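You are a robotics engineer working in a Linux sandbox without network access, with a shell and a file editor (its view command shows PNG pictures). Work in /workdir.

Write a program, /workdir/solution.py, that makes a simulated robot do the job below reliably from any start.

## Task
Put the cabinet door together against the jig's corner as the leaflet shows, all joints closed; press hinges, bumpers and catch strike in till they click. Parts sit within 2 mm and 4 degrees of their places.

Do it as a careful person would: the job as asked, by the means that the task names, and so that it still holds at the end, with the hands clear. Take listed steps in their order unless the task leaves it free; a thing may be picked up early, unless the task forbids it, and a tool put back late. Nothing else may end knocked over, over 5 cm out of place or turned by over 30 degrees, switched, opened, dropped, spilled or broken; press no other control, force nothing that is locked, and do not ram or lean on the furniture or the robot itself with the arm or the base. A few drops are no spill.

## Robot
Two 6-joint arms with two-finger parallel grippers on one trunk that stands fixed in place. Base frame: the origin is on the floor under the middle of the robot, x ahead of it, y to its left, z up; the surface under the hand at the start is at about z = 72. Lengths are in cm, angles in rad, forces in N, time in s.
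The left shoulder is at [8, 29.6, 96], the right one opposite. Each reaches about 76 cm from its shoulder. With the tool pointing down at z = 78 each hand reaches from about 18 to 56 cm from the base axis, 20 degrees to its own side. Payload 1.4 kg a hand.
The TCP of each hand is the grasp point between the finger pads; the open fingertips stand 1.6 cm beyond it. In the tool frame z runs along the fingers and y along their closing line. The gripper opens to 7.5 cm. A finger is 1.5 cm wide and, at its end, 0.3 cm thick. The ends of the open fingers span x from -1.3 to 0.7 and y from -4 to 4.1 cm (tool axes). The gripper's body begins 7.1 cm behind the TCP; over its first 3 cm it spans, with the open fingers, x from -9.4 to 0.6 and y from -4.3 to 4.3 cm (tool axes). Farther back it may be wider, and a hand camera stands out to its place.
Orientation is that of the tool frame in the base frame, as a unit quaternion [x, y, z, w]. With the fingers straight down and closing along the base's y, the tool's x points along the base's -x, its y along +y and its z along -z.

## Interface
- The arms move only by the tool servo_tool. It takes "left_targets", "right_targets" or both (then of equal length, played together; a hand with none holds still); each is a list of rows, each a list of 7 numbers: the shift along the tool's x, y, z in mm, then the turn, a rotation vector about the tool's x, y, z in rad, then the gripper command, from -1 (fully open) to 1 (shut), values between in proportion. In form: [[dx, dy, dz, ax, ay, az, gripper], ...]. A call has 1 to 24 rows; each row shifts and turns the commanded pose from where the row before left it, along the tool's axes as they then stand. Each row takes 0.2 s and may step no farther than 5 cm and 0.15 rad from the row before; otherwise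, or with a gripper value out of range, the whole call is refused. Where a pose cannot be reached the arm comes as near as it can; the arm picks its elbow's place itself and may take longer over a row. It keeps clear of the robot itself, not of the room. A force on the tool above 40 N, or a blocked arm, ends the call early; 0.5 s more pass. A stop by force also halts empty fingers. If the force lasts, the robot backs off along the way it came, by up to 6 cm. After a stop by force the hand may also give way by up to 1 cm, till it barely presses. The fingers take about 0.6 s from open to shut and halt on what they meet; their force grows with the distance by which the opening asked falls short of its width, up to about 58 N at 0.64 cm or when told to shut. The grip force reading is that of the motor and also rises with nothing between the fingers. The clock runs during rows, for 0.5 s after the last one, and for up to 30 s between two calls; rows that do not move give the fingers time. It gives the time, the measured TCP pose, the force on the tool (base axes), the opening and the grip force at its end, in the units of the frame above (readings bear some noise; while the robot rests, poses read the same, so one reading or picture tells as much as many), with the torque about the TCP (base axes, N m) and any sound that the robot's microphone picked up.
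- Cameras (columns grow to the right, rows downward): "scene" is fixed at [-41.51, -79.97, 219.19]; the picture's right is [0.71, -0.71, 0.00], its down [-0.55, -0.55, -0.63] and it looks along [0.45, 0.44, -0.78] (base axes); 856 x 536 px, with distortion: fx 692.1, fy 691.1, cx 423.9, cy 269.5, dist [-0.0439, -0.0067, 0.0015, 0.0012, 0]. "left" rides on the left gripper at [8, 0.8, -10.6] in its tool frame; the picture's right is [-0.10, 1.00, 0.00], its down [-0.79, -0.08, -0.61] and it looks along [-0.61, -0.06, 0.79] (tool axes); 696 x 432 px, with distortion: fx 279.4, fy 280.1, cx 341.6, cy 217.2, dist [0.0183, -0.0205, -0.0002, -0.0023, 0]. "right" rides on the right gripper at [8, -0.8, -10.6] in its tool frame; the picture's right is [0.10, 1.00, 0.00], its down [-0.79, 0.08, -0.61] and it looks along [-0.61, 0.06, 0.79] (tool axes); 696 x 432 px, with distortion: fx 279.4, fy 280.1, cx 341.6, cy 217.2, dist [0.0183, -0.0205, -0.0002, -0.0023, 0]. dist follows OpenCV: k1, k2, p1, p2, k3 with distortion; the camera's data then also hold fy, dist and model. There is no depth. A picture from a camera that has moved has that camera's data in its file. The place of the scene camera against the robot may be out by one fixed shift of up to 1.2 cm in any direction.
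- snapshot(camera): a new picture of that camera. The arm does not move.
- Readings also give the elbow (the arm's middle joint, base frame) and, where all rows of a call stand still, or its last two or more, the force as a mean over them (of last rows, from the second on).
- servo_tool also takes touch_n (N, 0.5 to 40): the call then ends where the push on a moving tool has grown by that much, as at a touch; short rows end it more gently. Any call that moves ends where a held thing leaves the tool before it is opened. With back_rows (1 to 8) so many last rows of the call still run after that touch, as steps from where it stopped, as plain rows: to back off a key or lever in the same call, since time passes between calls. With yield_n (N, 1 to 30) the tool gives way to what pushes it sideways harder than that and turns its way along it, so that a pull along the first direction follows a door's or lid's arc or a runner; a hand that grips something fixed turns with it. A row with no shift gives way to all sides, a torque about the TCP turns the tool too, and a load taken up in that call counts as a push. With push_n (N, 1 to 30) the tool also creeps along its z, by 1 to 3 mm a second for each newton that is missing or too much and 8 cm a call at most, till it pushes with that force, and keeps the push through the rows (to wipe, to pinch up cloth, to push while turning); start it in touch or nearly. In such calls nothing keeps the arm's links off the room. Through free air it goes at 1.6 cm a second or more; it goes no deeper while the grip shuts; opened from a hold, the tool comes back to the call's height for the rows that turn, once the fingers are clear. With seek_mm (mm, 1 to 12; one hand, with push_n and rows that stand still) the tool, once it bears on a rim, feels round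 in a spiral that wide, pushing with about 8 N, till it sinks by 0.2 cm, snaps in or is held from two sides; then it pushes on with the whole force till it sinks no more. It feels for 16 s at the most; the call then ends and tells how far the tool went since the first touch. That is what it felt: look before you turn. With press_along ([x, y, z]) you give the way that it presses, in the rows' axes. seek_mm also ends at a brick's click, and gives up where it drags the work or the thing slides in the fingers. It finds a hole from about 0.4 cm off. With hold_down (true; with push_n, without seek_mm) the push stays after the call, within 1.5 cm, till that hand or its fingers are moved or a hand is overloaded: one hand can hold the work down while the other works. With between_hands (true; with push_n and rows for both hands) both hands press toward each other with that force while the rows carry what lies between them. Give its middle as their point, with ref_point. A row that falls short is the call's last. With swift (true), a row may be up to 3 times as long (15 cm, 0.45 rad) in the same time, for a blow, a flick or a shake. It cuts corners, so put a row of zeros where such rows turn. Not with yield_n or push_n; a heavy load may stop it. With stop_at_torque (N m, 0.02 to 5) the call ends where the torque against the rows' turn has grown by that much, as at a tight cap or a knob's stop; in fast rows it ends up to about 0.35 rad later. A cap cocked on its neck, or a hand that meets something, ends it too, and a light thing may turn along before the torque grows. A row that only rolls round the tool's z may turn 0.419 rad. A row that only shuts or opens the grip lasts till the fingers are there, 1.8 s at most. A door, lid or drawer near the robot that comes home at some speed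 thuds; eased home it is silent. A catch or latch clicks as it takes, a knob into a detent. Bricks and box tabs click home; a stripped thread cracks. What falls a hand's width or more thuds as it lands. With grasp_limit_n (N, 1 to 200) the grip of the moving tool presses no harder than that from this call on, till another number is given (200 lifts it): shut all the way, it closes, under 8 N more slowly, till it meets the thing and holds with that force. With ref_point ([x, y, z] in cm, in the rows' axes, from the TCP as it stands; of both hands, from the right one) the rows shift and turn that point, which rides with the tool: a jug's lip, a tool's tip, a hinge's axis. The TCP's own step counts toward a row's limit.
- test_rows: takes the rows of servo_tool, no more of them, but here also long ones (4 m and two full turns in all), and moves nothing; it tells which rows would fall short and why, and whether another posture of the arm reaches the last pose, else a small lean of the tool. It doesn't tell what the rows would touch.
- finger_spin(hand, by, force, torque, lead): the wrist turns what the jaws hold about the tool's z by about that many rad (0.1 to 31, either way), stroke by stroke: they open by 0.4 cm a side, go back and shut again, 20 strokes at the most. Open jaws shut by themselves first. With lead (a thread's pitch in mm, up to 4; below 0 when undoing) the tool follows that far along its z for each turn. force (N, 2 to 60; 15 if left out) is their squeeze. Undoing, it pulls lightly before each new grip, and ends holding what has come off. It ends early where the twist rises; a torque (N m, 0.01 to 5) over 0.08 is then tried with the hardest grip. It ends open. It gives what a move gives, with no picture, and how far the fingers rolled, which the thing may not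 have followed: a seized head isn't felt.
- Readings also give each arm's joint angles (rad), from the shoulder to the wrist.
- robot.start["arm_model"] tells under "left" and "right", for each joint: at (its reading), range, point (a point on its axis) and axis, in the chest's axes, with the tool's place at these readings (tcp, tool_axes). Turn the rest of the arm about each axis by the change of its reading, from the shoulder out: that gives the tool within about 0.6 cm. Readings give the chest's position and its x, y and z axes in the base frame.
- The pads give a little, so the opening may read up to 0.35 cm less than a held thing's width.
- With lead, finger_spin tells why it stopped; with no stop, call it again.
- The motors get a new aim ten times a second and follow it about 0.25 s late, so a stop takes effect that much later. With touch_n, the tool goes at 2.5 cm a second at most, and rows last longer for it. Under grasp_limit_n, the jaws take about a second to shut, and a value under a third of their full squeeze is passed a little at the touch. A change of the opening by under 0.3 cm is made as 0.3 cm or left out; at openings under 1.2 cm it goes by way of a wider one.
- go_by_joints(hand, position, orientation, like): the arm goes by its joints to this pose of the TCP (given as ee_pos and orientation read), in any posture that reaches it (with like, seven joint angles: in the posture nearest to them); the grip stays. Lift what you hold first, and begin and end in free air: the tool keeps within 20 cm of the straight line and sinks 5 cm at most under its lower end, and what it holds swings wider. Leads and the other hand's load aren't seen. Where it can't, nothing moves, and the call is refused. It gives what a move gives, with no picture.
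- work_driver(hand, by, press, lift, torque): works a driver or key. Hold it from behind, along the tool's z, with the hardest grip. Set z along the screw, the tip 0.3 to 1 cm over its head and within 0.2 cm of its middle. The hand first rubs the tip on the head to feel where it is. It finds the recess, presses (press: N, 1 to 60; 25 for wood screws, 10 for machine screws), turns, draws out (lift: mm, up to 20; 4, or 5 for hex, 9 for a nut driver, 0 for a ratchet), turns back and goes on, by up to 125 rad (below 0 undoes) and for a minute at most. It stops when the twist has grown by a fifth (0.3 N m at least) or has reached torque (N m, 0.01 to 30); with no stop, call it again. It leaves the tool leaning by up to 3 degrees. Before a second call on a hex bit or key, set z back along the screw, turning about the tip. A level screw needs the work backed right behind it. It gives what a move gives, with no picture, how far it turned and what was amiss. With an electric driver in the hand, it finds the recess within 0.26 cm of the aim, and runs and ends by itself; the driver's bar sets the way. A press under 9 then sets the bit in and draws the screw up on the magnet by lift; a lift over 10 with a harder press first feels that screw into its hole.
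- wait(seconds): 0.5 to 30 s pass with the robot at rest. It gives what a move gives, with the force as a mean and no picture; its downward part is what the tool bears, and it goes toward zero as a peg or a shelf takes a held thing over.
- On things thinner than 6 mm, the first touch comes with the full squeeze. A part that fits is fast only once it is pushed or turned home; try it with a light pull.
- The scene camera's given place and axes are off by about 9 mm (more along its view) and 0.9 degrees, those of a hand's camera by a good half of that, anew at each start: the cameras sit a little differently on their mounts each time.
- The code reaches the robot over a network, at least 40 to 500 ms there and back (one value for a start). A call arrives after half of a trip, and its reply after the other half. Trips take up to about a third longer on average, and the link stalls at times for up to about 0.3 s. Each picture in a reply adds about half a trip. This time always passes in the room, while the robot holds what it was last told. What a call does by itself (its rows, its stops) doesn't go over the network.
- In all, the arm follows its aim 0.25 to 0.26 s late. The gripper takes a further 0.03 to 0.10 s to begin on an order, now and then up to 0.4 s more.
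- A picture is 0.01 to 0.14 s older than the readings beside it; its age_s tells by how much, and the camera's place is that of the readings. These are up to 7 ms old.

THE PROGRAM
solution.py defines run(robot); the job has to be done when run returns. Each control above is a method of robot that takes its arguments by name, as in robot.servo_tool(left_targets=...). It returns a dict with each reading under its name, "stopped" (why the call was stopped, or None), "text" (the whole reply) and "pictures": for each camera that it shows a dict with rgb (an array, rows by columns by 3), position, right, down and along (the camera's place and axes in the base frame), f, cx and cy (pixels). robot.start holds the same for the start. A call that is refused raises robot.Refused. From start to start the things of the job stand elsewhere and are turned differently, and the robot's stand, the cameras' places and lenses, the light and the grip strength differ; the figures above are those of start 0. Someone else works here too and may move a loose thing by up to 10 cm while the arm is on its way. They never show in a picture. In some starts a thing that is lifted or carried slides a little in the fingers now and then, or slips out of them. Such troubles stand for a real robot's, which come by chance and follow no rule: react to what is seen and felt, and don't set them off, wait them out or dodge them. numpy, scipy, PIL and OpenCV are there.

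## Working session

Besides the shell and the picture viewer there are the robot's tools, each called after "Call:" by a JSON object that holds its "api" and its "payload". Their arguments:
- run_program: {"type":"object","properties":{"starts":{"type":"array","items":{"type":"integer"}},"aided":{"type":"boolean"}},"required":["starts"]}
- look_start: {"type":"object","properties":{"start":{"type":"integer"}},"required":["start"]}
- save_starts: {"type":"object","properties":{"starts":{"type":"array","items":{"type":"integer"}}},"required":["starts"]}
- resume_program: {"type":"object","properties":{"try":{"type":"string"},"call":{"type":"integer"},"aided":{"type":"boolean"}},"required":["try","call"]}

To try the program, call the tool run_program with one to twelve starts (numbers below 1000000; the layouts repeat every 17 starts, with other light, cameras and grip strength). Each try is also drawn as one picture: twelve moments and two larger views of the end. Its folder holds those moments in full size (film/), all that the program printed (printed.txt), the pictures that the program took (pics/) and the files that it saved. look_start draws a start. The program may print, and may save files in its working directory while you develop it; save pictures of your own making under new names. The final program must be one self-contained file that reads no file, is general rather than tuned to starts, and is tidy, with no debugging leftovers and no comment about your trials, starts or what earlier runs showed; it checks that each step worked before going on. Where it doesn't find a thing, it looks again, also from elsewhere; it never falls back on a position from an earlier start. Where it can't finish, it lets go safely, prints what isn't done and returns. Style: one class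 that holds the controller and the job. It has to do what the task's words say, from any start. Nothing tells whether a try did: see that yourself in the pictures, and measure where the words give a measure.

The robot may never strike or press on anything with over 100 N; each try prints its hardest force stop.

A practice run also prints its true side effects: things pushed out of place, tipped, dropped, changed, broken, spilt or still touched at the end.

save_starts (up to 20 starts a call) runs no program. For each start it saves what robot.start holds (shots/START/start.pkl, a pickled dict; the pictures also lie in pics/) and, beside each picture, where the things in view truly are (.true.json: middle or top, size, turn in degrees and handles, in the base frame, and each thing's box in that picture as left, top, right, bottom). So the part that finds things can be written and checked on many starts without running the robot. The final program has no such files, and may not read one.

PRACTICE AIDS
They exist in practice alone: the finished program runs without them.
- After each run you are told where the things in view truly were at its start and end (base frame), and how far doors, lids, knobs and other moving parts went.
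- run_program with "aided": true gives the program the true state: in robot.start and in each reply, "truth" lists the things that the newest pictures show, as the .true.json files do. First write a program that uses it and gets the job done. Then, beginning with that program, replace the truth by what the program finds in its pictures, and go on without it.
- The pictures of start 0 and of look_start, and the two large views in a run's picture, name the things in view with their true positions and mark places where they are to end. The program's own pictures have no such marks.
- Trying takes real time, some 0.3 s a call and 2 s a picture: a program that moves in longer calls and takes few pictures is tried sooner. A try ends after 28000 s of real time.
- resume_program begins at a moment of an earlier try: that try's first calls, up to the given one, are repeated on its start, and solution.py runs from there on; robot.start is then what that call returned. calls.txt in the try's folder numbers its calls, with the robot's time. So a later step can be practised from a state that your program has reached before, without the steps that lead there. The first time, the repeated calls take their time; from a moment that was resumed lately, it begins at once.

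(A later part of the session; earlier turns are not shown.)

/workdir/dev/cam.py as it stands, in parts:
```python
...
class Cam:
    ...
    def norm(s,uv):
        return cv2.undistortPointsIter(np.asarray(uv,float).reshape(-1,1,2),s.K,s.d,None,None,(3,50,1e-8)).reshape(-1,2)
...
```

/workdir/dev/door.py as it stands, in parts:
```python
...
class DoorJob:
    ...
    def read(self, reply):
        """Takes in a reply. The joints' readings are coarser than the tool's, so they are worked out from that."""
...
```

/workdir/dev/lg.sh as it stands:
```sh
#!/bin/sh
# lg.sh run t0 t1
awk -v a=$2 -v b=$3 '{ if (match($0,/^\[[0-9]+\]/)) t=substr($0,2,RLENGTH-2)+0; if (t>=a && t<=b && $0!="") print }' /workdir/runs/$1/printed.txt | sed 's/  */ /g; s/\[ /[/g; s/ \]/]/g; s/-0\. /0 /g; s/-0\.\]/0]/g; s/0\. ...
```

View /workdir/v/b.png

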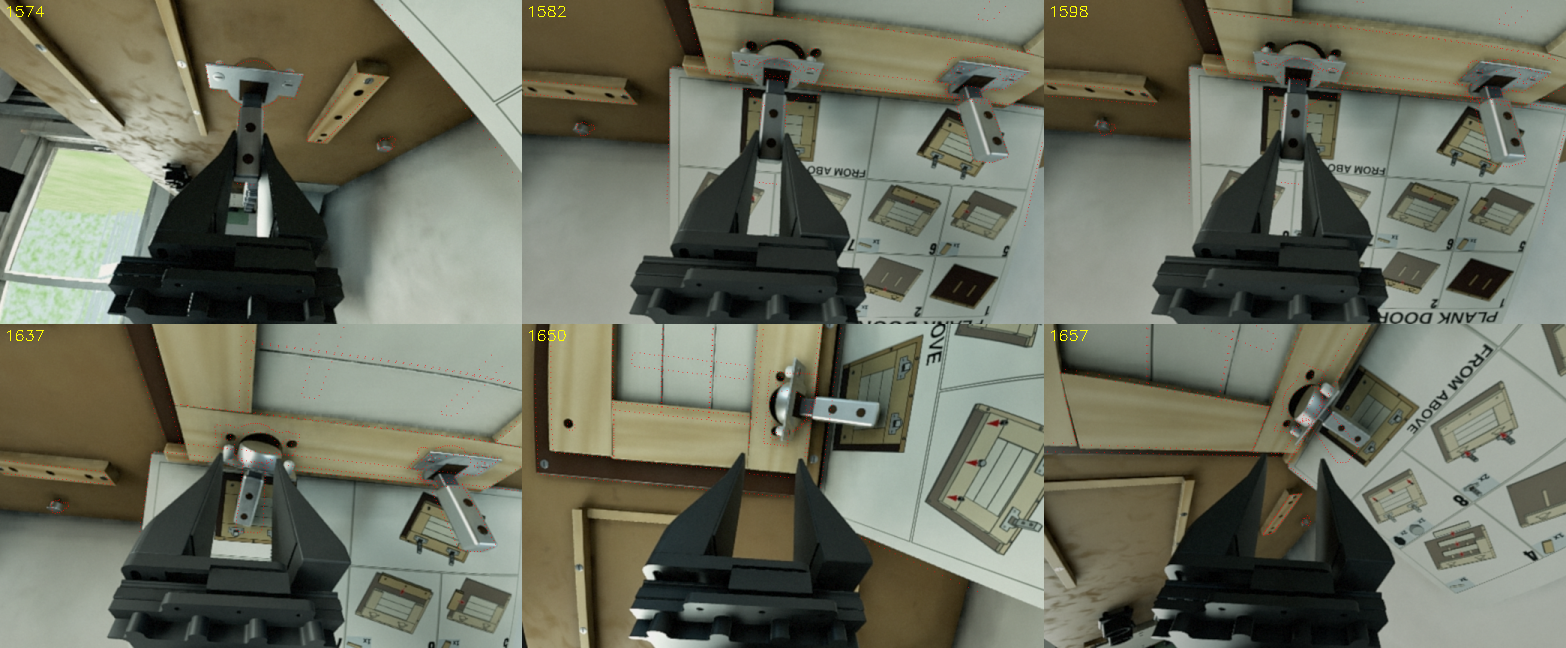

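View /workdir/v/a.png

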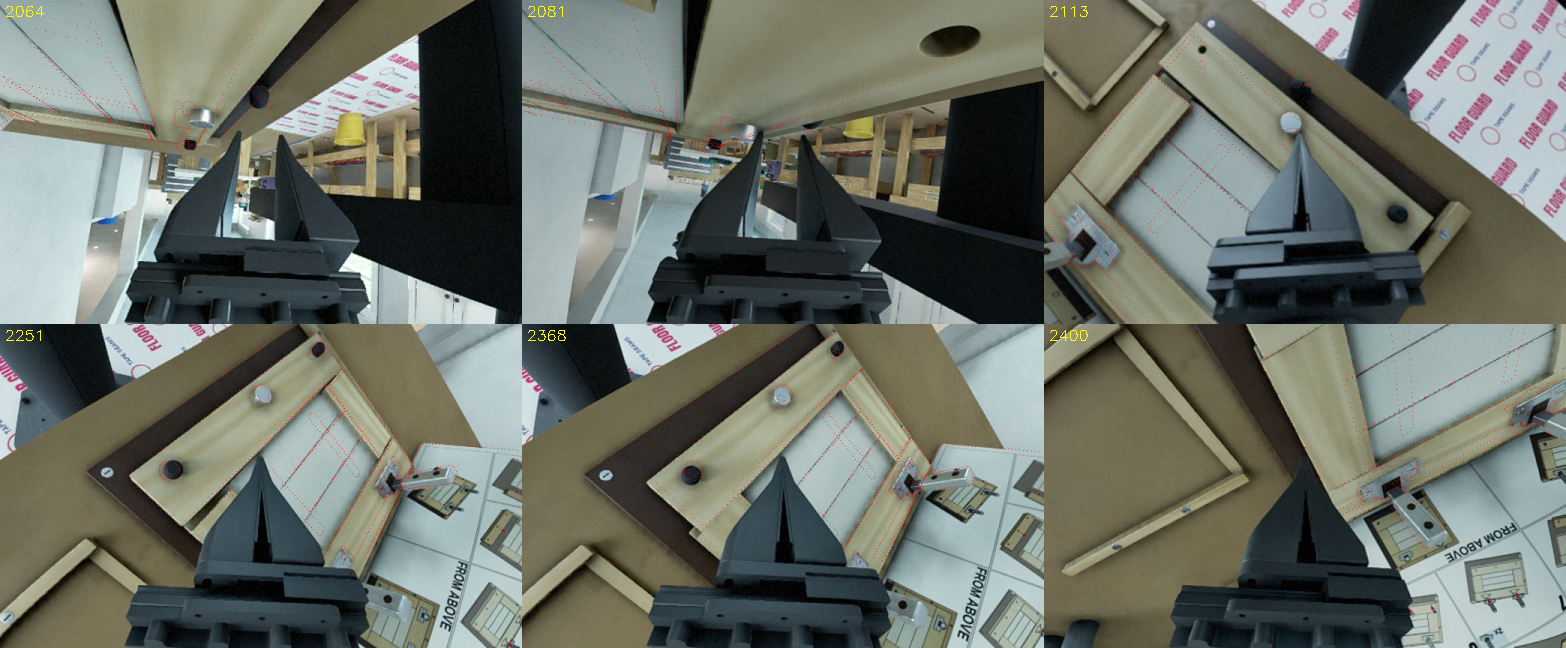

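```bash
cd /workdir/dev; cat > ih1.py <<'EOF'
import glob,re,numpy as np
# in-hand fits: score and change, per kind
for run in sorted(glob.glob('/workdir/runs/04[578]_*')):
    L=[l for l in open(run+'/printed.txt').read().split('\n') if 'restless' not in l]
    for i,l in enumerate(L):
        if ' in hand' in l and ' fit ' in L[i-1]:
            m=re.match(r'\[(\d+)\]\s+fit ([a-z ]+) ([\d.]+) ([\d.]+) \[(.*?)\]',L[i-1]); tw=np.array(m[5].split(),float)
            s=float(m[3]); big=np.linalg.norm(tw[:3])>0.45 or np.linalg.norm(tw[3:])>0.09
            first='closed' in L[i-2] or 'closed' in L[i-3]
            if s<(0.5 if m[2] not in('bumper','catch strike') else .3) or big: print(run[-3:],m[1],m[2],s,m[4],tw,'first' if first else '')
EOF
python3 ih1.py; sh lg.sh 048_start158 600 960 175 | grep -v "restless\|anchor"
```

```text
121 1206 hinge 0.38 0.55 [ 0.13  0.03 -0.25 -0.01  0.04  0.  ] first
121 1216 hinge 0.45 0.62 [-0.02  0.1  -0.11  0.   -0.   -0.  ] 
121 1261 hinge 0.41 0.79 [-0.08  0.03  0.06  0.    0.01 -0.  ] 
121 1324 hinge 0.23 0.4 [ 0.03  0.05  0.03 -0.01  0.01  0.  ] first
121 1384 hinge 0.16 0.68 [-0.01 -0.01 -0.01  0.    0.02 -0.  ] 
121 2064 catch strike 0.08 0.3 [ 0.06 -0.03  0.05  0.    0.    0.  ] 
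121 2327 catch strike 0.27 0.09 [-0.1   0.05 -0.07  0.    0.   -0.  ] 
125 1146 catch stile 0.31 0.31 [ 0.14 -0.11 -0.13  0.   -0.14  0.01] 
125 1345 hinge 0.18 0.35 [0.01 0.03 0.05 0.   0.   0.  ] first
125 1388 hinge 0.77 0.57 [ 0.27 -0.37 -0.38 -0.06 -0.04 -0.  ] first
125 1394 hinge 0.35 0.74 [-0.44 -0.01  0.41 -0.    0.11 -0.  ] 
125 1538 hinge 0.48 0.65 [ 0.03  0.02  0.02 -0.   -0.   -0.  ] first
125 1552 hinge 0.85 0.87 [-0.02  0.4   0.3   0.08  0.    0.  ] 
126 1060 hinge 0.54 0.56 [ 0.41  0.22 -0.23 -0.06  0.19  0.06] first
126 1070 hinge 0.81 0.63 [ 0.47  0.26  0.19 -0.05  0.08  0.03] 
126 1164 hinge 0.46 0.63 [ 0.07 -0.05  0.21 -0.01 -0.01  0.  ] first
126 1174 hinge 0.47 0.64 [-0.05  0.01 -0.07 -0.01  0.01 -0.  ] 
126 1435 hinge 0.47 0.92 [ 0.    0.01 -0.06  0.    0.01  0.  ] 
129 1161 hinge 0.13 0.3 [ 0.06 -0.03 -0.2   0.02  0.04  0.  ] first
129 1307 hinge 0.43 0.6 [ 0.47  0.13 -0.13 -0.03  0.07 -0.03] first
129 1312 hinge 0.74 0.77 [ 0.31  0.33 -0.19 -0.09  0.06 -0.03] 
129 1355 hinge 0.13 0.3 [ 0.01 -0.01 -0.19  0.02  0.04  0.  ] first
132 568 plank 0.81 0.81 [ 0.05  0.02  0.48  0.   -0.04  0.  ] first
132 968 hinge 0.47 0.52 [-0.02 -0.02  0.06  0.04 -0.    0.  ] 
132 1123 hinge 0.47 0.57 [-0.01 -0.07  0.06  0.02 -0.    0.  ] 
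132 1300 catch strike 0.1 0.55 [ 0.01  0.   -0.    0.    0.    0.  ] 
134 1082 hinge 0.3 0.47 [ 0.   -0.06 -0.15  0.02  0.01 -0.  ] first
134 1241 hinge 0.29 0.46 [ 0.04 -0.   -0.12 -0.01  0.04 -0.  ] first
134 1280 hinge 0.28 0.45 [ 0.03  0.04 -0.17 -0.04  0.02  0.  ] first
139 1274 hinge 0.27 0.44 [ 0.09  0.03 -0.22 -0.    0.04  0.  ] first
139 1334 hinge 0.39 0.78 [-0.04  0.06  0.05  0.03  0.   -0.  ] first
139 1574 hinge 0.46 0.63 [ 0.18 -0.1   0.    0.03  0.04  0.01] first
139 1591 hinge 0.65 0.62 [ 0.14  0.36 -0.08 -0.1   0.06  0.04] 
139 1757 hinge 0.32 0.84 [ 0.03 -0.   -0.03  0.   -0.    0.  ] 
139 1837 catch strike 0.02 0.19 [-0.08 -0.01 -0.46  0.   -0.01 -0.  ] first
139 2002 catch strike 0.0 0.11 [-0.04 -0.01 -0.34 -0.    0.01 -0.  ] 
139 2064 catch strike 0.0 0.17 [-0.05 -0.01 -0.28 -0.    0.    0.  ] first
139 2302 catch strike 0.22 0.39 [-0.03 -0.02 -0.02  0.    0.    0.  ] first
139 2463 catch strike 0.15 0.39 [ 0.    0.01  0.   -0.    0.   -0.  ] 
139 2517 catch strike 0.18 0.35 [-0.05  0.08 -0.05 -0.   -0.    0.  ] first
139 2701 catch strike 0.07 0.39 [-0. -0. -0.  0.  0. -0.] 
t77 1246 hinge 0.36 0.53 [ 0.07 -0.01 -0.33  0.02  0.07 -0.  ] first
t77 1257 hinge 0.3 0.47 [-0.16  0.35 -0.11  0.08  0.04 -0.  ] 
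t77 1463 hinge 0.48 0.77 [-0.02  0.42  0.07  0.06  0.    0.  ] 
t88 879 rail 0.48 0.48 [-0.02 -0.21  0.06  0.01  0.   -0.  ] 
t88 1767 hinge 0.3 0.47 [ 0.04 -0.01 -0.3  -0.    0.05 -0.  ] first
t88 1822 hinge 0.46 0.73 [ 0.03  0.25  0.35 -0.02 -0.    0.  ] first
t88 1830 hinge 0.45 0.62 [-0.22  0.01  0.3   0.    0.01  0.  ] 
t88 1976 hinge 0.35 0.52 [ 0.12 -0.07 -0.09  0.04  0.06  0.02] first
t88 2144 hinge 0.13 0.8 [-0.21 -0.02  0.04 -0.    0.03  0.  ] 
141 520 plank 0.4 0.4 [-0.02  0.03  0.16  0.   -0.01 -0.  ] first
141 1126 hinge 0.39 0.54 [-0.03  0.5  -0.17  0.14  0.    0.  ] 
141 1320 hinge 0.46 0.68 [-0.    0.16  0.02  0.05 -0.    0.  ] 
142 871 plank 0.77 0.77 [ 0.17  0.06  0.45  0.01 -0.05  0.  ] first
142 1663 hinge 0.34 0.51 [-0.02 -0.05 -0.11  0.    0.   -0.  ] first
142 1798 catch strike 0.21 0.55 [-0.01  0.01  0.    0.    0.   -0.  ] 
142 1848 catch strike 0.26 0.35 [-0.27  0.16 -0.16  0.   -0.    0.  ] 
142 2296 bumper 0.29 0.42 [ 0.11 -0.05  0.1   0.    0.    0.  ] first
143 1096 hinge 0.25 0.34 [ 0.4  -0.09 -0.19  0.    0.15 -0.04] first
143 1201 hinge 0.48 0.65 [ 0.01 -0.04 -0.04  0.02  0.01 -0.  ] first
143 1470 hinge 0.36 0.74 [ 0.01  0.01 -0.03  0.   -0.    0.  ] 
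144 1257 hinge 0.33 0.5 [-0.01  0.02 -0.06  0.    0.    0.  ] first
144 1315 hinge 0.4 0.86 [ 0.01  0.01 -0.01  0.   -0.01  0.  ] 
145 1234 hinge 0.21 0.38 [ 0.1   0.01 -0.29  0.02  0.05  0.  ] first
145 1566 catch strike 0.06 0.23 [-0.07 -0.   -0.2  -0.    0.    0.  ] first
145 2034 bumper 0.29 0.7 [-0.   -0.   -0.01 -0.01 -0.    0.  ] 
146 1175 hinge 0.22 0.35 [ 0.    0.01 -0.29  0.03  0.05  0.  ] first
146 1383 hinge 0.45 0.62 [ 0.32  0.13  0.   -0.03  0.06 -0.02] first
146 1436 hinge 0.21 0.38 [ 0.   -0.   -0.32  0.03  0.05  0.  ] first
146 1446 hinge 0.64 0.88 [ 0.46  0.24  0.18  0.04 -0.07  0.  ] 
148 1422 hinge 0.09 0.26 [ 0.12  0.03 -0.04 -0.04  0.06 -0.01] first
148 1474 hinge 0.46 0.63 [ 0.11  0.01 -0.26 -0.    0.04  0.  ] first
148 1485 hinge 0.39 0.56 [-0.06  0.15 -0.14  0.01 -0.   -0.  ] 
149 1095 hinge 0.41 0.58 [-0.02  0.03  0.   -0.02 -0.    0.  ] first
149 1357 hinge 0.48 0.87 [0.01 0.02 0.04 0.01 0.   0.  ] 
150 1084 hinge 0.19 0.36 [ 0.06 -0.1  -0.4   0.09  0.07 -0.01] first
150 1093 hinge 0.33 0.5 [-0.1   0.28  0.04 -0.01 -0.01 -0.  ] 
150 1194 hinge 0.43 0.6 [ 0.06 -0.06 -0.48  0.03  0.08 -0.  ] first
150 1203 hinge 0.28 0.45 [-0.04  0.11 -0.24  0.05  0.03 -0.  ] 
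150 1247 hinge 0.34 0.85 [-0.13  0.01  0.11  0.    0.03  0.  ] 
151 1058 hinge 0.26 0.43 [ 0.03  0.05 -0.14 -0.04  0.02  0.  ] first
151 1174 hinge 0.36 0.53 [ 0.05  0.01 -0.45 -0.03  0.08  0.  ] first
151 1180 hinge 0.38 0.55 [ 0.05  0.07  0.08 -0.    0.    0.  ] 
151 1214 hinge 0.2 0.37 [ 0.02  0.02 -0.12 -0.03  0.02 -0.  ] first
152 1196 hinge 0.43 0.48 [-0.02 -0.05  0.02 -0.02  0.   -0.  ] 
152 1319 hinge 0.12 0.29 [ 0.01 -0.04 -0.26 -0.05  0.02 -0.01] first
152 1329 hinge 0.37 0.46 [ 0.01 -0.   -0.28  0.05  0.03  0.  ] 
152 1381 hinge 0.27 0.28 [ 0.02 -0.03 -0.33  0.05  0.02 -0.  ] first
152 1390 hinge 0.42 0.59 [-0.18  0.37 -0.05  0.05  0.02 -0.  ] 
153 661 plank 0.76 0.76 [ 0.27  0.01  0.39  0.   -0.04  0.  ] first
153 668 plank 0.77 0.77 [-0.03 -0.01 -0.61 -0.06  0.    0.  ] 
154 1514 hinge 0.48 0.65 [ 0.07  0.04 -0.04 -0.01  0.01  0.  ] first
154 1582 hinge 0.06 0.35 [ 0.47 -0.01 -0.59 -0.   -0.15 -0.  ] 
155 838 rail 0.48 0.48 [-0.04  0.07 -0.01  0.    0.   -0.  ] 
155 877 rail 0.05 0.05 [ 0.02 -0.03 -0.06 -0.02 -0.01 -0.  ] 
155 921 rail 0.25 0.08 [ 1.18 -2.09 -0.8  -0.12 -0.07 -0.  ] 
155 1208 hinge 0.37 0.54 [ 0.08  0.   -0.17 -0.01  0.05 -0.  ] first
155 1217 hinge 0.41 0.58 [-0.01  0.01 -0.05  0.01  0.01  0.  ] 
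155 1261 hinge 0.47 0.66 [ 0.06  0.04 -0.23  0.   -0.05 -0.  ] 
155 1333 hinge 0.22 0.39 [ 0.01  0.02  0.04 -0.01  0.    0.  ] first
155 1385 hinge 0.25 0.83 [-0.15 -0.    0.1  -0.    0.05  0.  ] 
156 1112 hinge 0.44 0.61 [ 0.12  0.06 -0.1  -0.    0.02  0.  ] first
156 1167 hinge 0.4 0.76 [ 0.06  0.08  0.06 -0.   -0.   -0.  ] first
156 1174 hinge 0.48 0.65 [-0.1   0.05  0.09  0.    0.   -0.  ] 
156 1321 hinge 0.29 0.46 [ 0.21 -0.18  0.09  0.04  0.06  0.02] first
156 1667 catch strike 0.09 0.26 [-0.04 -0.01 -0.21 -0.    0.    0.  ] first
157 1191 hinge 0.24 0.41 [ 0.07  0.02 -0.32  0.01  0.06  0.  ] first
157 1200 hinge 0.48 0.63 [-0.03  0.02 -0.09  0.05  0.    0.  ] 
157 1244 hinge 0.3 0.47 [-0.07 -0.02 -0.02  0.    0.   -0.  ] 
157 1408 hinge 0.37 0.53 [ 0.04  0.05  0.   -0.    0.    0.  ] first
158 377 bumper 0.81 0.5 [-0.19  0.39 -0.16  0.    0.    0.  ] first
158 1255 rail 0.01 0.01 [-0.02  0.   -0.02 -0.   -0.01  0.  ] 
158 1607 hinge 0.49 0.73 [ 0.    0.32 -0.05  0.03  0.    0.  ] 
158 1812 hinge 0.5 0.81 [ 0.03  0.7  -0.21  0.04 -0.    0.  ] 
159 382 hinge stile 0.93 0.93 [-0.02 -0.   -0.72  0.    0.   -0.  ] 
159 823 plank 0.77 0.77 [ 0.18  0.04 -0.42 -0.01  0.05  0.  ] first
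159 1440 hinge 0.6 0.7 [-0.11 -0.24 -0.17  0.09 -0.04 -0.  ] first
159 1555 hinge 0.41 0.58 [-0.01 -0.   -0.18  0.04  0.02 -0.  ] first
159 1602 hinge 0.34 0.9 [-0.02  0.01  0.02 -0.    0.02  0.  ] 
[605] fit rail 0.87 0.87 [0.1 0.23 0 0 0 0.] [-13.17 -2.43 0.95]
[605] push rail [1. 0 0.] left cost 3.4 tool [0.19 0.31 -0.93] [-0.25 0.93 0.26] aside 0 travel 1.67
[622] pushed [-0.2 -0.08 0.04 0 0.01 -0.01]
[628] fit rail 0.92 0.92 [0.29 -0.05 0 0 0 0] [-11.43 -2.48 0.95]
[628] SEATED rail [0.07 0.02 0 0 0 0.09]
[628] SEATED rail [0.07 0.02 0 0 0 0.09]
CHECKPOINT b2 call 326 t 630.7
 cpu 62 rss 304
[631] plan plank r 5.3 = 1.6+1.8+2.0+0.0 GOAL [-9. -16.6 0.9] 1.0 z [0.25 -0.02 -0.97] [0 0.26 -0.97] cam -0.3 -0.3 w 4.4 1.9 
[631] plan plank l 7.0 = 1.6+4.3+1.1+0.0 GOAL [-9. -16.6 0.9] 1.0 z [0.09 -0.03 -1.] [0 -0.13 -0.99] cam -0.1 -0.1 w 4.4 1.9 
[631] plan plank r 5.6 = 1.8+1.8+2.0+0.0 GOAL [-9. -16.6 0.9] 1.0 z [0.23 0.15 -0.96] [0 0.26 -0.97] cam -0.2 -0.3 w 4.4 1.9 
[631] plan plank r 5.6 = 1.8+1.8+2.0+0.0 GOAL [-9. -16.6 0.9] 1.0 z [0.23 0.15 -0.96] [0 0.26 -0.97] cam -0.2 -0.3 w 4.4 1.9 
[645] fit plank 0.89 0.89 [-0.07 -0.12 0 0 0 0] [-13.56 -53.09 0.45]
[649] fit plank 0.62 0.62 [0.09 -0.06 0 0 0 0.01] [-13.47 -53.15 0.45]
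[661] closed 0.0 [0.44 0.41 0.47 0.02 -0.02 0]
[663] FAILED RuntimeError('the fingers missed the plank')
[677] consensus 0.05>0.08
[677] slid 0.08>0.12 [-0.05 0.31 -0.33 0.1 0 0]
[677] fit plank 0.08 0.05 [0.31 0.38 0 0 0 0.07] [-13.16 -52.77 0.45]
[677] find plank 0.88 [-13.16 -56.17 -0.57] [0 0.03 1.]
[677] find plank 0.33 [-22.14 -55.66 -0.61] [0.01 0.01 1.]
[677] find plank 0.29 [-8.54 -56.44 -0.65] [0 0.02 1.]
[677] find plank 0.28 [-18.09 -55.88 -0.64] [0.01 0.02 1.]
[677] plan plank r 10.7 = 2.2+6.6+2.0+0.0 GOAL [-9. -16.6 0.9] 1.0 z [0.25 -0.04 -0.97] [0 0.26 -0.97] cam -0.3 -0.3 w 4.4 1.1 
[684] fit plank 0.91 0.91 [-0.37 0.03 0 0 0 0.] [-13.52 -56.14 -0.21]
[688] fit plank 0.62 0.62 [-0.13 -0.05 0 0 0 0.01] [-13.65 -56.19 -0.21]
[695] closed 0.0 [-0.06 0.04 -0.02 0 0 0]
[697] FAILED RuntimeError('the fingers missed the plank')
[712] consensus 0.09>0.09
[712] slid 0.09>0.13 [0.19 0.16 -0.45 0.02 -0.02 0.02]
[712] fit plank 0.09 0.09 [0.27 0.12 0 0 0 0.] [-13.38 -56.07 -0.21]
[712] find plank 0.98 [-13.14 -57.48 -0.54] [0.01 -0.02 1.]
[712] find plank 0.53 [-25.09 -57.06 0.] [0.06 -0.07 1.]
[712] find plank 0.32 [-8.86 -57.56 -0.37] [0 -0.1 1.]
[712] find plank 0.3 [-18.06 -57.29 0.05] [-0.01 -0.17 0.98]
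[712] plan plank r 12.8 = 4.0+7.3+1.6+0.0 GOAL [-9. -16.6 0.9] 1.0 z [0.37 0.01 -0.93] [0 0.38 -0.92] cam -0.4 -0.4 w 4.4 1.9 
[719] fit plank 0.81 0.81 [-0.45 0.01 0 0 0 0.01] [-13.59 -57.47 -0.15]
[723] slid 0.57>0.59 [0.02 0 -0.01 0 0 0]
[723] fit plank 0.57 0.57 [-0.16 -0.12 0 0 0 0.01] [-13.75 -57.59 -0.15]
[737] closed 0.0 [-0.04 -0.03 -0.09 0 0 0.]
[738] FAILED RuntimeError('the fingers missed the plank')
[754] consensus 0.09>0.09
[754] slid 0.09>0.11 [0.2 -0.05 -0.42 -0.06 -0.02 0]
[754] fit plank 0.09 0.09 [0.41 -0.01 0 0 0 -0.01] [-13.34 -57.6 -0.15]
[754] find plank 0.98 [-13.07 -55.54 -0.63] [-0.01 0.02 1.]
[754] find plank 0.25 [-18.33 -55.42 -0.59] [0.02 0.02 1.]
[754] find plank 0.24 [-8.91 -55.63 -0.67] [0 0.01 1.]
[754] find plank 0.2 [-24.94 -56.49 0.23] [0.04 0.18 0.98]
[754] plan plank r 13.1 = 4.3+7.3+1.6+0.0 GOAL [-9. -16.6 0.9] 1.0 z [0.39 -0.03 -0.92] [0 0.38 -0.92] cam -0.4 -0.4 w 4.4 1.9 
[761] fit plank 0.91 0.91 [-0.56 0 0 0 0 0.] [-13.63 -55.54 -0.19]
[765] slid 0.52>0.52 [0 0 0 0 0 0.]
[765] fit plank 0.52 0.52 [-0.31 -0.1 0 0 0 0.01] [-13.94 -55.64 -0.19]
[765] plan plank r 13.3 = 4.7+6.6+2.0+0.0 GOAL [-9. -16.6 0.9] 1.0 z [0.27 -0.02 -0.96] [0 0.26 -0.97] cam -0.3 -0.3 w 4.4 1.9 
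[771] fit plank 0.94 0.94 [0.4 0.09 0 0 0 -0.01] [-13.53 -55.55 -0.19]
[776] slid 0.37>0.47 [0 0.02 0.01 0 0 0]
[776] fit plank 0.37 0.37 [-0.2 0 0 0 0 0] [-13.74 -55.56 -0.19]
[787] fit plank 0.62 0.62 [0.19 -0.04 0 0 0 0] [-13.34 -55.59 -0.19]
[787] find plank 0.96 [-13.09 -55.56 -0.57] [-0.01 0.02 1.]
[787] find plank 0.3 [-21.89 -55.73 0.59] [0.16 0.09 0.98]
[787] find plank 0.26 [-17.85 -55.44 -0.61] [0 0.03 1.]
[787] find plank 0.25 [-8.61 -55.68 -0.53] [-0.01 0.02 1.]
[787] plan plank r 12.9 = 4.0+7.3+1.6+0.0 GOAL [-9. -16.6 0.9] 1.0 z [0.39 -0.03 -0.92] [0 0.38 -0.92] cam -0.4 -0.4 w 4.4 1.9 
[794] fit plank 0.77 0.77 [-0.7 0.02 0 0 0 0.] [-13.79 -55.54 -0.13]
[798] slid 0.45>0.56 [0.01 0.14 -0.02 0 0 -0.02]
[798] fit plank 0.45 0.45 [-0.33 -0.04 0 0 0 0.01] [-14.12 -55.58 -0.13]
[810] fit plank 0.61 0.61 [0.45 0.03 0 0 0 0] [-13.34 -55.51 -0.13]
[810] find plank 0.98 [-13.1 -55.54 -0.71] [-0.01 -0.02 1.]
[810] find plank 0.41 [-23.75 -55.52 0.51] [0.2 0.01 0.98]
[810] find plank 0.28 [-18.14 -55.38 -0.36] [0 -0.16 0.99]
[810] find plank 0.25 [-8.49 -55.62 -0.26] [-0.03 -0.16 0.99]
[815] fit plank 0.93 0.93 [-0.02 0 0 0 0 0.] [-13.12 -55.53 -0.71]
[819] fit plank 0.94 0.94 [0.04 -0.05 0 0 0 0] [-13.08 -55.58 -0.71]
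[826] closed 4.31 [-0.17 0.02 -0.05 0 0 0]
[830] fit plank 0.92 0.92 [0.08 -0.01 0.03 0 0.01 0.] [-13.07 -55.49 3.46]
[830] in hand 4.31 [-0.01 -0.85 1.44]
[839] fit plank 0.91 0.91 [-0.02 0.04 -0.02 0 0 0.] [-8.99 -16.76 3.8]
[839] in hand 4.31 [0 -0.88 1.47]
[849] put [-0.07 -0.06 -0.52 0 0 0.]
[856] fit plank 0.67 0.67 [-0.18 -0.83 0 0 0 0.] [-9.14 -17.36 0.92]
[856] push plank [0 1. 0.] right cost 3.1 tool [-0.07 0.25 -0.97] [-0.97 -0.26 0] aside 0 travel 3.36
[872] pushed [0.32 1.35 0.46 0.05 -0.01 0.]
[894] consensus 0.27>0.30
[894] slid 0.30>0.95 [-0.19 -2.21 0.65 0 0.17 0]
[894] fit plank 0.95 0.27 [-0.06 -1.78 0.65 0 0.17 -0.04] [-9.2 -15.78 1.57]
[894] FAILED RuntimeError("the plank doesn't lie flat")
[905] consensus 0.37>0.46
[905] slid 0.46>0.97 [-0.01 -1.22 -0.68 0.01 -0.19 0]
[905] fit plank 0.97 0.37 [0 -0.74 -0.68 0.01 -0.19 0.] [-9.21 -16.52 0.89]
[905] push plank [0 1. 0.] left cost 3.3 tool [0.25 0.26 -0.93] [-0.97 0 -0.26] aside 0 travel 2.52
[927] pushed [0.14 0.09 0.1 0.01 0 0]
[933] fit plank 0.92 0.92 [0.1 0.19 0 0 0 0.04] [-9.11 -13.81 0.89]
[933] push plank [1. 0 0.] left cost 3.2 tool [0.25 -0.07 -0.97] [-0.26 -0.97 0] aside 0 travel 1.86
[952] short 0.08 [0 0.01 0.08]
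[954] short -0.05 [0.06 -0.01 0.09]
[959] slid 0.58>0.57 [-0.07 0 0 0 0 0.01]
[959] fit plank 0.58 0.58 [0.08 -0.06 0 0 0 0.03] [-7.17 -13.87 0.92]
[959] SEATED plank [0.08 0.13 0 0.63 -0.73 1.95]
[959] SEATED plank [0.08 0.13 0 0.63 -0.73 1.95]
CHECKPOINT b3 call 505 t 961.3
 cpu 82 rss 304
```

```bash
cd /workdir/dev; sh lg.sh 048_start158 1195 1330 175 | grep -v "restless\|anchor"; echo ...; sh lg.sh 048_start158 2380 2570 175 | grep -v "restless\|anchor"; echo ----; sh lg.sh 048_start151 1560 1900 150 | grep -v "restless\|anchor"
```

```text
[1209] short 0.12 [0.05 0.04 0.06]
[1210] short 0.03 [0.05 -0.03 0.02]
[1215] fit plank 0.74 0.74 [0.1 0 0 0 0 -0.01] [-15.82 -13.91 0.92]
[1215] SEATED plank [0.08 0.09 0 0 0 0.18]
[1215] SEATED plank [0.08 0.09 0 0 0 0.18]
CHECKPOINT b5 call 656 t 1217.2
 cpu 95 rss 304
[1217] plan rail l 14.6 = 1.2+0.9+1.1+11.4 stage [-21.5 18.2 0.3] 1.0 z [0.25 -0.05 -0.97] [-0.13 0.22 -0.97] cam -0.3 -0.3 w 5.0 1.9 
[1227] slid 0.34>0.91 [1.47 -0.29 0 0 0 0.]
[1227] fit rail 0.91 0.34 [1.39 0.13 0 0 0 0.01] [3.45 25.76 0.35]
[1231] fit rail 0.93 0.93 [-0.05 -0.03 0 0 0 0] [3.39 25.72 0.35]
[1231] TURNED ROUND rail
[1231] plan rail l 4.3 = 1.3+0.9+2.1+0.0 GOAL [-13.2 -27.2 1.] 1.0 z [0.25 -0.05 -0.97] [0.26 0 -0.97] cam -0.3 -0.3 w 5.0 1.9 
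[1237] fit rail 0.93 0.93 [0.11 0.17 0 0 0 0.] [3.51 25.89 0.35]
[1240] fit rail 0.93 0.93 [-0.15 -0.04 0 0 0 0] [3.36 25.86 0.35]
[1251] closed 4.95 [-0.05 -0.03 -0.17 0 0 0]
 [1253.0] TEXT stopped in row 6 (left hand): the held thing left the tool; the commanded pose is now the measured one
[1253] STOPPED stopped in row 6 (left hand): the held thing left the tool; the commanded pose is now the measured one
[1255] slid 0.01>0.13 [-2.34 0.45 -0.75 0.06 0.29 0]
[1255] fit rail 0.01 0.01 [-0.02 0 -0.02 0 -0.01 0.] [3.34 25.79 3.89]
[1255] in hand 0.0 [0.48 0 1.15]
[1255] FAILED RuntimeError('the rail has slipped out')
[1257] STOPPED None
[1272] consensus 0.21>0.21
[1272] slid 0.21>0.27 [-2.02 0.43 0.27 0.04 0.08 -0.01]
[1272] fit rail 0.21 0.21 [-0.13 -0.16 0 0 0 0.] [3.54 25.73 4.33]
[1272] find rail 0.69 [3.21 25.62 0.35] [0 0 1.]
[1272] find rail 0.14 [8.59 24.57 0.35] [0 0 1.]
[1272] find rail 0.14 [-1.65 26.57 0.35] [0 0 1.]
[1272] find rail 0.07 [1.54 30.01 0.35] [0 0 1.]
[1272] plan rail l 5.5 = 1.7+2.6+1.2+0.0 GOAL [-13.2 -27.2 1.] 1.0 z [0.25 -0.05 -0.97] [0.26 0 -0.97] cam -0.3 -0.3 w 5.0 1.9 
[1280] fit rail 0.88 0.88 [0.07 0.1 0 0 0 0.] [3.28 25.72 0.35]
[1284] fit rail 0.93 0.93 [-0.04 -0.05 0 0 0 0] [3.24 25.67 0.35]
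[1297] closed 4.91 [0.03 0.09 -0.11 0 0 0.]
[1301] fit rail 0.85 0.85 [0.01 0 0.23 0 -0.01 0] [3.1 25.72 3.99]
[1301] in hand 4.91 [2.22 0.01 1.87]
[1312] fit rail 0.72 0.72 [0.05 -0.01 -0.01 0 0.01 0] [-13.25 -27.06 3.7]
[1312] in hand 4.91 [2.29 0 1.86]
[1325] put [-0.2 0.24 -0.02 0.01 0 0]
...
[2386] press 6 [-0.03 0.08 0.29] [0.0, -0.1, 15.3]
 [2387.8] TEXT heard: snap
[2388] press 12 [-0.06 0.1 0.19] [0.1, 1.6, 18.6]
CHECKPOINT h4 call 1271 t 2393.3
 cpu 160 rss 304
[2393] plan bumper r 19.7 = 2.5+2.1+15.1+0.0 GOAL [-21.2 -25.6 2.3] 1.0 z [0 0.61 -0.79] [-0.2 0.77 -0.61] cam 0.6 -0.8 w 1.4 0.6 
[2408] fit bumper 0.96 0.76 [0.03 -0.41 0 0 0 0.02] [-3.98 -35.18 0.1]
[2421] ground -0.29232251718343716
[2423] fit bumper 0.77 0.55 [0.06 0.05 -0.01 0 0 -0.03] [-3.92 -35.13 -0.2]
[2430] closed 1.25 [0.05 0.04 -0.01 0 0 0.]
[2433] fit bumper 0.66 0.51 [0 -0.09 -0.01 -0.01 0 0] [-3.95 -35.19 3.72]
[2433] in hand 1.25 [1.22 0 1.07]
[2445] fit catch stile 0.54 0.54 [0.06 0.37 0 0 0 0.] [-20.16 -13.76 0.95]
[2470] consensus 0.57>0.57
[2470] fit catch stile 0.57 0.57 [0.12 0.13 0 0 0 0.01] [-20.11 -13.99 0.95]
[2486] fit bumper 0.55 0.79 [-0.01 -0.01 -0.06 -0.01 0 0.] [-21.18 -25.88 5.37]
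[2486] in hand 1.25 [1.23 0.01 1.11]
[2500] fit catch stile 0.56 0.56 [-0.25 -0.03 -0.21 -0.01 0 0.03] [-20.37 -14.02 0.74]
[2500] fit bumper 0.29 0.21 [-0.03 0.11 0 0 0 0.] [-20.89 -23.66 2.72]
[2500] sticks out 0.02596459619204894
[2500] at [1.87 0.34 0.] way [0.26 0.97 0.] turn [1.93 -0.73 -1.2]
[2506] touched 0 [-0.3 0 0.05] -0.05
[2510] swept [0.69 -0.24 0.03] -0.03
[2512] fit catch stile 0.51 0.51 [-0.09 0.28 -0.17 -0.01 0 0.] [-20.2 -13.72 0.78]
[2512] at [0.41 -0.44 0.06] way [0.26 0.97 0.] turn [0.69 -0.52 1.25]
[2517] touched 0 [-0.3 0.09 0.07] -0.04
[2522] swept [0.4 -0.01 -0.47] 0.49
[2527] fingertips 1 [0 0.26 -0.97] 4.8
[2535] fit bumper 0.61 0.34 [0.07 0.34 -0.01 0 0 0.] [-21. -25.15 1.89]
[2542] press 6 [-0.18 -0.4 -0.46] [0.9, 1.1, 4.7]
[2544] press 12 [-0.12 -0.44 -0.46] [-0.2, 0.4, 8.4]
[2546] press 18 [-0.13 -0.47 -0.49] [-1.7, -1.5, 14.2]
[2547] press 24 [-0.19 -0.36 -0.48] [-0.3, -1.1, 21.7]
[2549] press 30 [-0.24 -0.69 -0.65] [0.3, 1.0, 27.1]
[2557] press 6 [-0.19 -0.51 -0.47] [-0.1, -1.1, 4.0]
[2558] press 12 [-0.17 -0.54 -0.47] [0.0, -0.7, 8.2]
 [2560.0] TEXT heard: snap
[2560] press 18 [-0.17 -0.51 -0.58] [2.0, 1.9, 14.4]
CHECKPOINT h5 call 1354 t 2565.8
 cpu 168 rss 304
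----
[1560] fit bumper 0.47 0.35 [0.02 -0.04 -0.03 0 0 0] [-16.72 -46.51 2.89]
[1560] in hand 1.24 [1.3 0 0.65]
[1564] put [-0.03 -0.06 0.63 0 0 0]
[1569] plan bumper r 19.2 = 2.0+2.1+15.1+0.0 GOAL [-21.4 -25.5 2.3] 1.0 z [-0.3 0.53 -0.79] [-0.2 0.77 -0.61] cam 0.6 -0.8 w 1.4 1.9 
[1583] fit bumper 0.75 0.57 [-0.07 0.12 0 0 0 0.01] [-16.59 -46.16 0.1]
[1602] ground 0.2681229291220286
[1603] fit bumper 0.84 0.64 [0.06 0.04 -0.03 0 0 0.] [-16.52 -46.13 0.34]
[1612] closed 1.27 [0.03 0.03 0.05 0 0.01 0.]
[1615] fit bumper 0.5 0.29 [0.07 -0.08 -0.01 0 0 0] [-16.72 -46.23 4.18]
[1615] in hand 1.27 [1.34 0.01 1.07]
[1625] fit catch stile 0.59 0.59 [0.11 0.53 0 0 0 0.] [-20.27 -13.45 0.95]
[1628] fit bumper 0.71 0.57 [0 0 -0.02 0 0 0] [-21.59 -25.59 5.11]
[1628] in hand 1.27 [1.34 0.01 1.08]
[1632] fit catch stile 0.57 0.57 [-0.02 -0.58 0.12 -0.01 0 0] [-20.29 -14.43 1.07]
[1632] fit bumper 0.66 0.47 [-0.08 0.3 0 0 0 0.] [-21.1 -23.23 3.05]
[1632] sticks out 0.5588531363001454
[1632] at [2.67 0.47 0.] way [0.26 0.97 0.] turn [1.9 -0.76 0.35]
[1638] touched 0 [-0.31 0.14 0.04] -0.04
[1642] swept [0.57 -0.15 0.02] -0.02
[1643] fit catch stile 0.58 0.58 [-0.13 0.13 0.02 0 0 0] [-20.4 -13.72 0.97]
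[1643] at [-0.07 -0.46 0.19] way [0.26 0.97 0.] turn [0.35 -0.13 -0.02]
[1648] touched 0 [-0.29 -0.01 0.21] -0.04
[1652] swept [0.84 -0.25 0.18] -0.01
[1653] fit catch stile 0.55 0.55 [-0.1 -0.55 0.1 -0.01 0.01 0] [-20.37 -14.4 1.05]
[1653] at [1.49 -0.04 0.02] way [0.26 0.97 0.] turn [1.48 -0.65 -0.02]
[1659] touched 0.15 [-0.62 0.41 0.07] -0.06
[1662] swept [0.37 0.06 0.06] -0.05
[1665] swept [0.76 -0.01 0.03] -0.02
[1666] fit catch stile 0.58 0.58 [-0.18 0.09 -0.07 0 0 0] [-20.45 -13.76 0.88]
[1666] at [0.19 -0.25 0.31] way [0.26 0.97 0.] turn [0.41 -0.66 0.12]
[1671] touched -0.15 [-0.48 0.09 0.32] -0.03
[1676] swept [0.42 -0.24 0.3] -0.01
[1679] swept [1.1 -0.31 0.3] -0.00
[1680] fit catch stile 0.61 0.61 [-0.12 -0.56 0.11 -0.01 0.01 0] [-20.38 -14.41 1.06]
[1680] at [1.69 -0.07 0.01] way [0.26 0.97 0.] turn [2.05 -1.52 -0.04]
[1686] touched 0.3 [-0.63 0.71 0.07] -0.06
[1690] swept [0.49 0.39 0.03] -0.02
[1692] swept [0.77 0.29 0.02] -0.01
[1694] fit catch stile 0.54 0.54 [-0.13 -0.47 0.11 -0.01 0.01 -0.01] [-20.4 -14.32 1.06]
[1694] at [0.7 0.21 0.06] way [0.26 0.97 0.] turn [0.96 -0.79 0.2]
[1699] touched 0 [-0.72 0.38 0.11] -0.05
[1703] swept [0.38 0.05 0.09] -0.04
[1705] swept [0.86 -0.02 0.09] -0.03
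[1706] fit catch stile 0.55 0.55 [-0.19 -0.1 -0.08 0 0 -0.01] [-20.46 -13.95 0.87]
[1706] at [0.53 -0.16 0.38] way [0.26 0.97 0.] turn [0.4 -0.44 0.05]
[1712] touched -0.3 [-0.42 -0.1 0.37] -0.02
[1716] swept [0.63 -0.23 0.34] 0.01
[1717] fit catch stile 0.73 0.73 [-0.08 -0.24 0.08 -0.01 0 0] [-20.35 -14.09 1.03]
[1717] at [0.72 -0.06 0.01] way [0.26 0.97 0.] turn [2.38 -0.58 0.05]
[1722] touched 0.45 [-0.7 0.53 0.06] -0.04
[1726] swept [0.57 0.38 0.04] -0.02
[1727] fit catch stile 0.47 0.47 [-0.07 -0.45 0.12 -0.01 0.01 -0.01] [-20.34 -14.3 1.07]
[1727] at [0.57 0.39 0.04] way [0.26 0.97 0.] turn [1.02 -0.72 -0.06]
[1732] touched -0.45 [-0.64 0 0.06] -0.04
[1736] swept [0.62 -0.45 0.03] -0.01
[1736] FAILED RuntimeError("the bumper doesn't go into its hole")
[1749] fit bumper 0.6 0.37 [0.01 0.01 0 0 0 0] [-16.37 -45.97 3.35]
[1749] in hand 1.27 [1.66 0.03 1.11]
[1754] put [0.08 0.1 -0.42 0 0.01 0]
[1765] again bumper 0.83 [-16.46 -46.1 0.23]
[1765] plan bumper r 21.4 = 4.2+2.1+15.1+0.0 GOAL [-21.3 -25.3 2.3] 1.0 z [-0.29 0.54 -0.79] [-0.2 0.77 -0.61] cam 0.6 -0.8 w 1.4 1.9 
[1773] fit bumper 0.72 0.49 [-0.03 0.02 0 0 0 0.06] [-16.49 -46.08 0.23]
[1786] ground 0.12026118301849942
[1787] fit bumper 0.83 0.62 [0.09 0.03 -0.02 0 0 -0.02] [-16.4 -46.05 0.33]
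[1800] closed 1.27 [0.05 0.01 -0.01 0 0 0]
[1803] fit bumper 0.61 0.44 [0.04 -0.03 0 0.01 0 0] [-16.48 -46.03 4.33]
[1803] in hand 1.27 [1.26 0.02 1.15]
[1813] fit catch stile 0.75 0.75 [-0.01 0.37 0 0 0 0.] [-20.28 -13.48 0.95]
[1815] fit bumper 0.69 0.44 [0.01 0 -0.01 -0.01 0 0] [-21.31 -25.33 5.41]
[1815] in hand 1.27 [1.27 0.01 1.16]
[1820] fit catch stile 0.66 0.66 [-0.02 -0.45 0.12 -0.01 0.01 0] [-20.3 -14.3 1.07]
[1820] fit bumper 0.68 0.43 [-0.08 0.29 0 0 0 0.] [-21.09 -23.23 3.05]
[1820] sticks out 0.65590676937668
[1820] at [2.55 0.42 0.] way [0.26 0.97 0.] turn [1.71 -0.92 0.25]
[1826] touched 0 [-0.41 0.18 0.05] -0.05
[1830] swept [0.64 -0.21 0.04] -0.04
[1831] fit catch stile 0.54 0.54 [-0.15 -0.12 -0.03 0 0 -0.01] [-20.42 -13.97 0.92]
[1831] at [0.38 -0.45 0.32] way [0.26 0.97 0.] turn [0.02 -0.21 0.23]
[1836] touched 0 [-0.2 -0.08 0.33] -0.04
[1840] swept [0.78 -0.15 0.3] -0.01
[1841] fit catch stile 0.63 0.63 [-0.1 -0.46 0.08 -0.01 0.01 -0.01] [-20.37 -14.31 1.03]
[1841] at [1.09 -0.01 0.04] way [0.26 0.97 0.] turn [2.13 -0.78 0.09]
[1846] touched 0.15 [-0.81 0.43 0.09] -0.06
[1851] swept [0.32 -0.02 0.07] -0.03
[1853] swept [0.76 -0.02 0.06] -0.03
[1854] fit catch stile 0.59 0.59 [-0.15 -0.63 0.12 -0.01 0.01 -0.01] [-20.43 -14.48 1.07]
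[1854] at [0.94 -0.01 0.04] way [0.26 0.97 0.] turn [0.65 -0.61 -0.06]
[1860] touched -0.15 [-0.69 0.22 0.06] -0.04
[1864] swept [0.34 -0.09 0.04] -0.02
[1866] swept [0.64 -0.18 0.05] -0.04
[1867] fit catch stile 0.58 0.58 [-0.15 0.03 0 0 0 -0.01] [-20.43 -13.82 0.95]
[1867] at [0.03 -0.37 0.25] way [0.26 0.97 0.] turn [0.42 -0.42 0.08]
[1872] touched 0.3 [-0.75 0.43 0.27] -0.06
[1877] swept [0.35 0.25 -0.2] 0.41
[1882] fingertips 1 [0.07 0.25 -0.97] 4.9
[1889] fit bumper 0.76 0.49 [0 0.33 -0.05 0 0 0.] [-21.41 -25.02 1.85]
[1896] press 6 [0 0.21 0.49] [0.5, 0.2, 10.2]
[1898] press 11 [0.11 0.22 0.4] [-1.0, -0.7, 14.7]
 [1899.0] TEXT heard: snap
[1899] press 17 [0.04 0.27 0.36] [0.5, 0.5, 20.4]
CHECKPOINT h5 call 1168 t 1904.1
 cpu 143 rss 301
```

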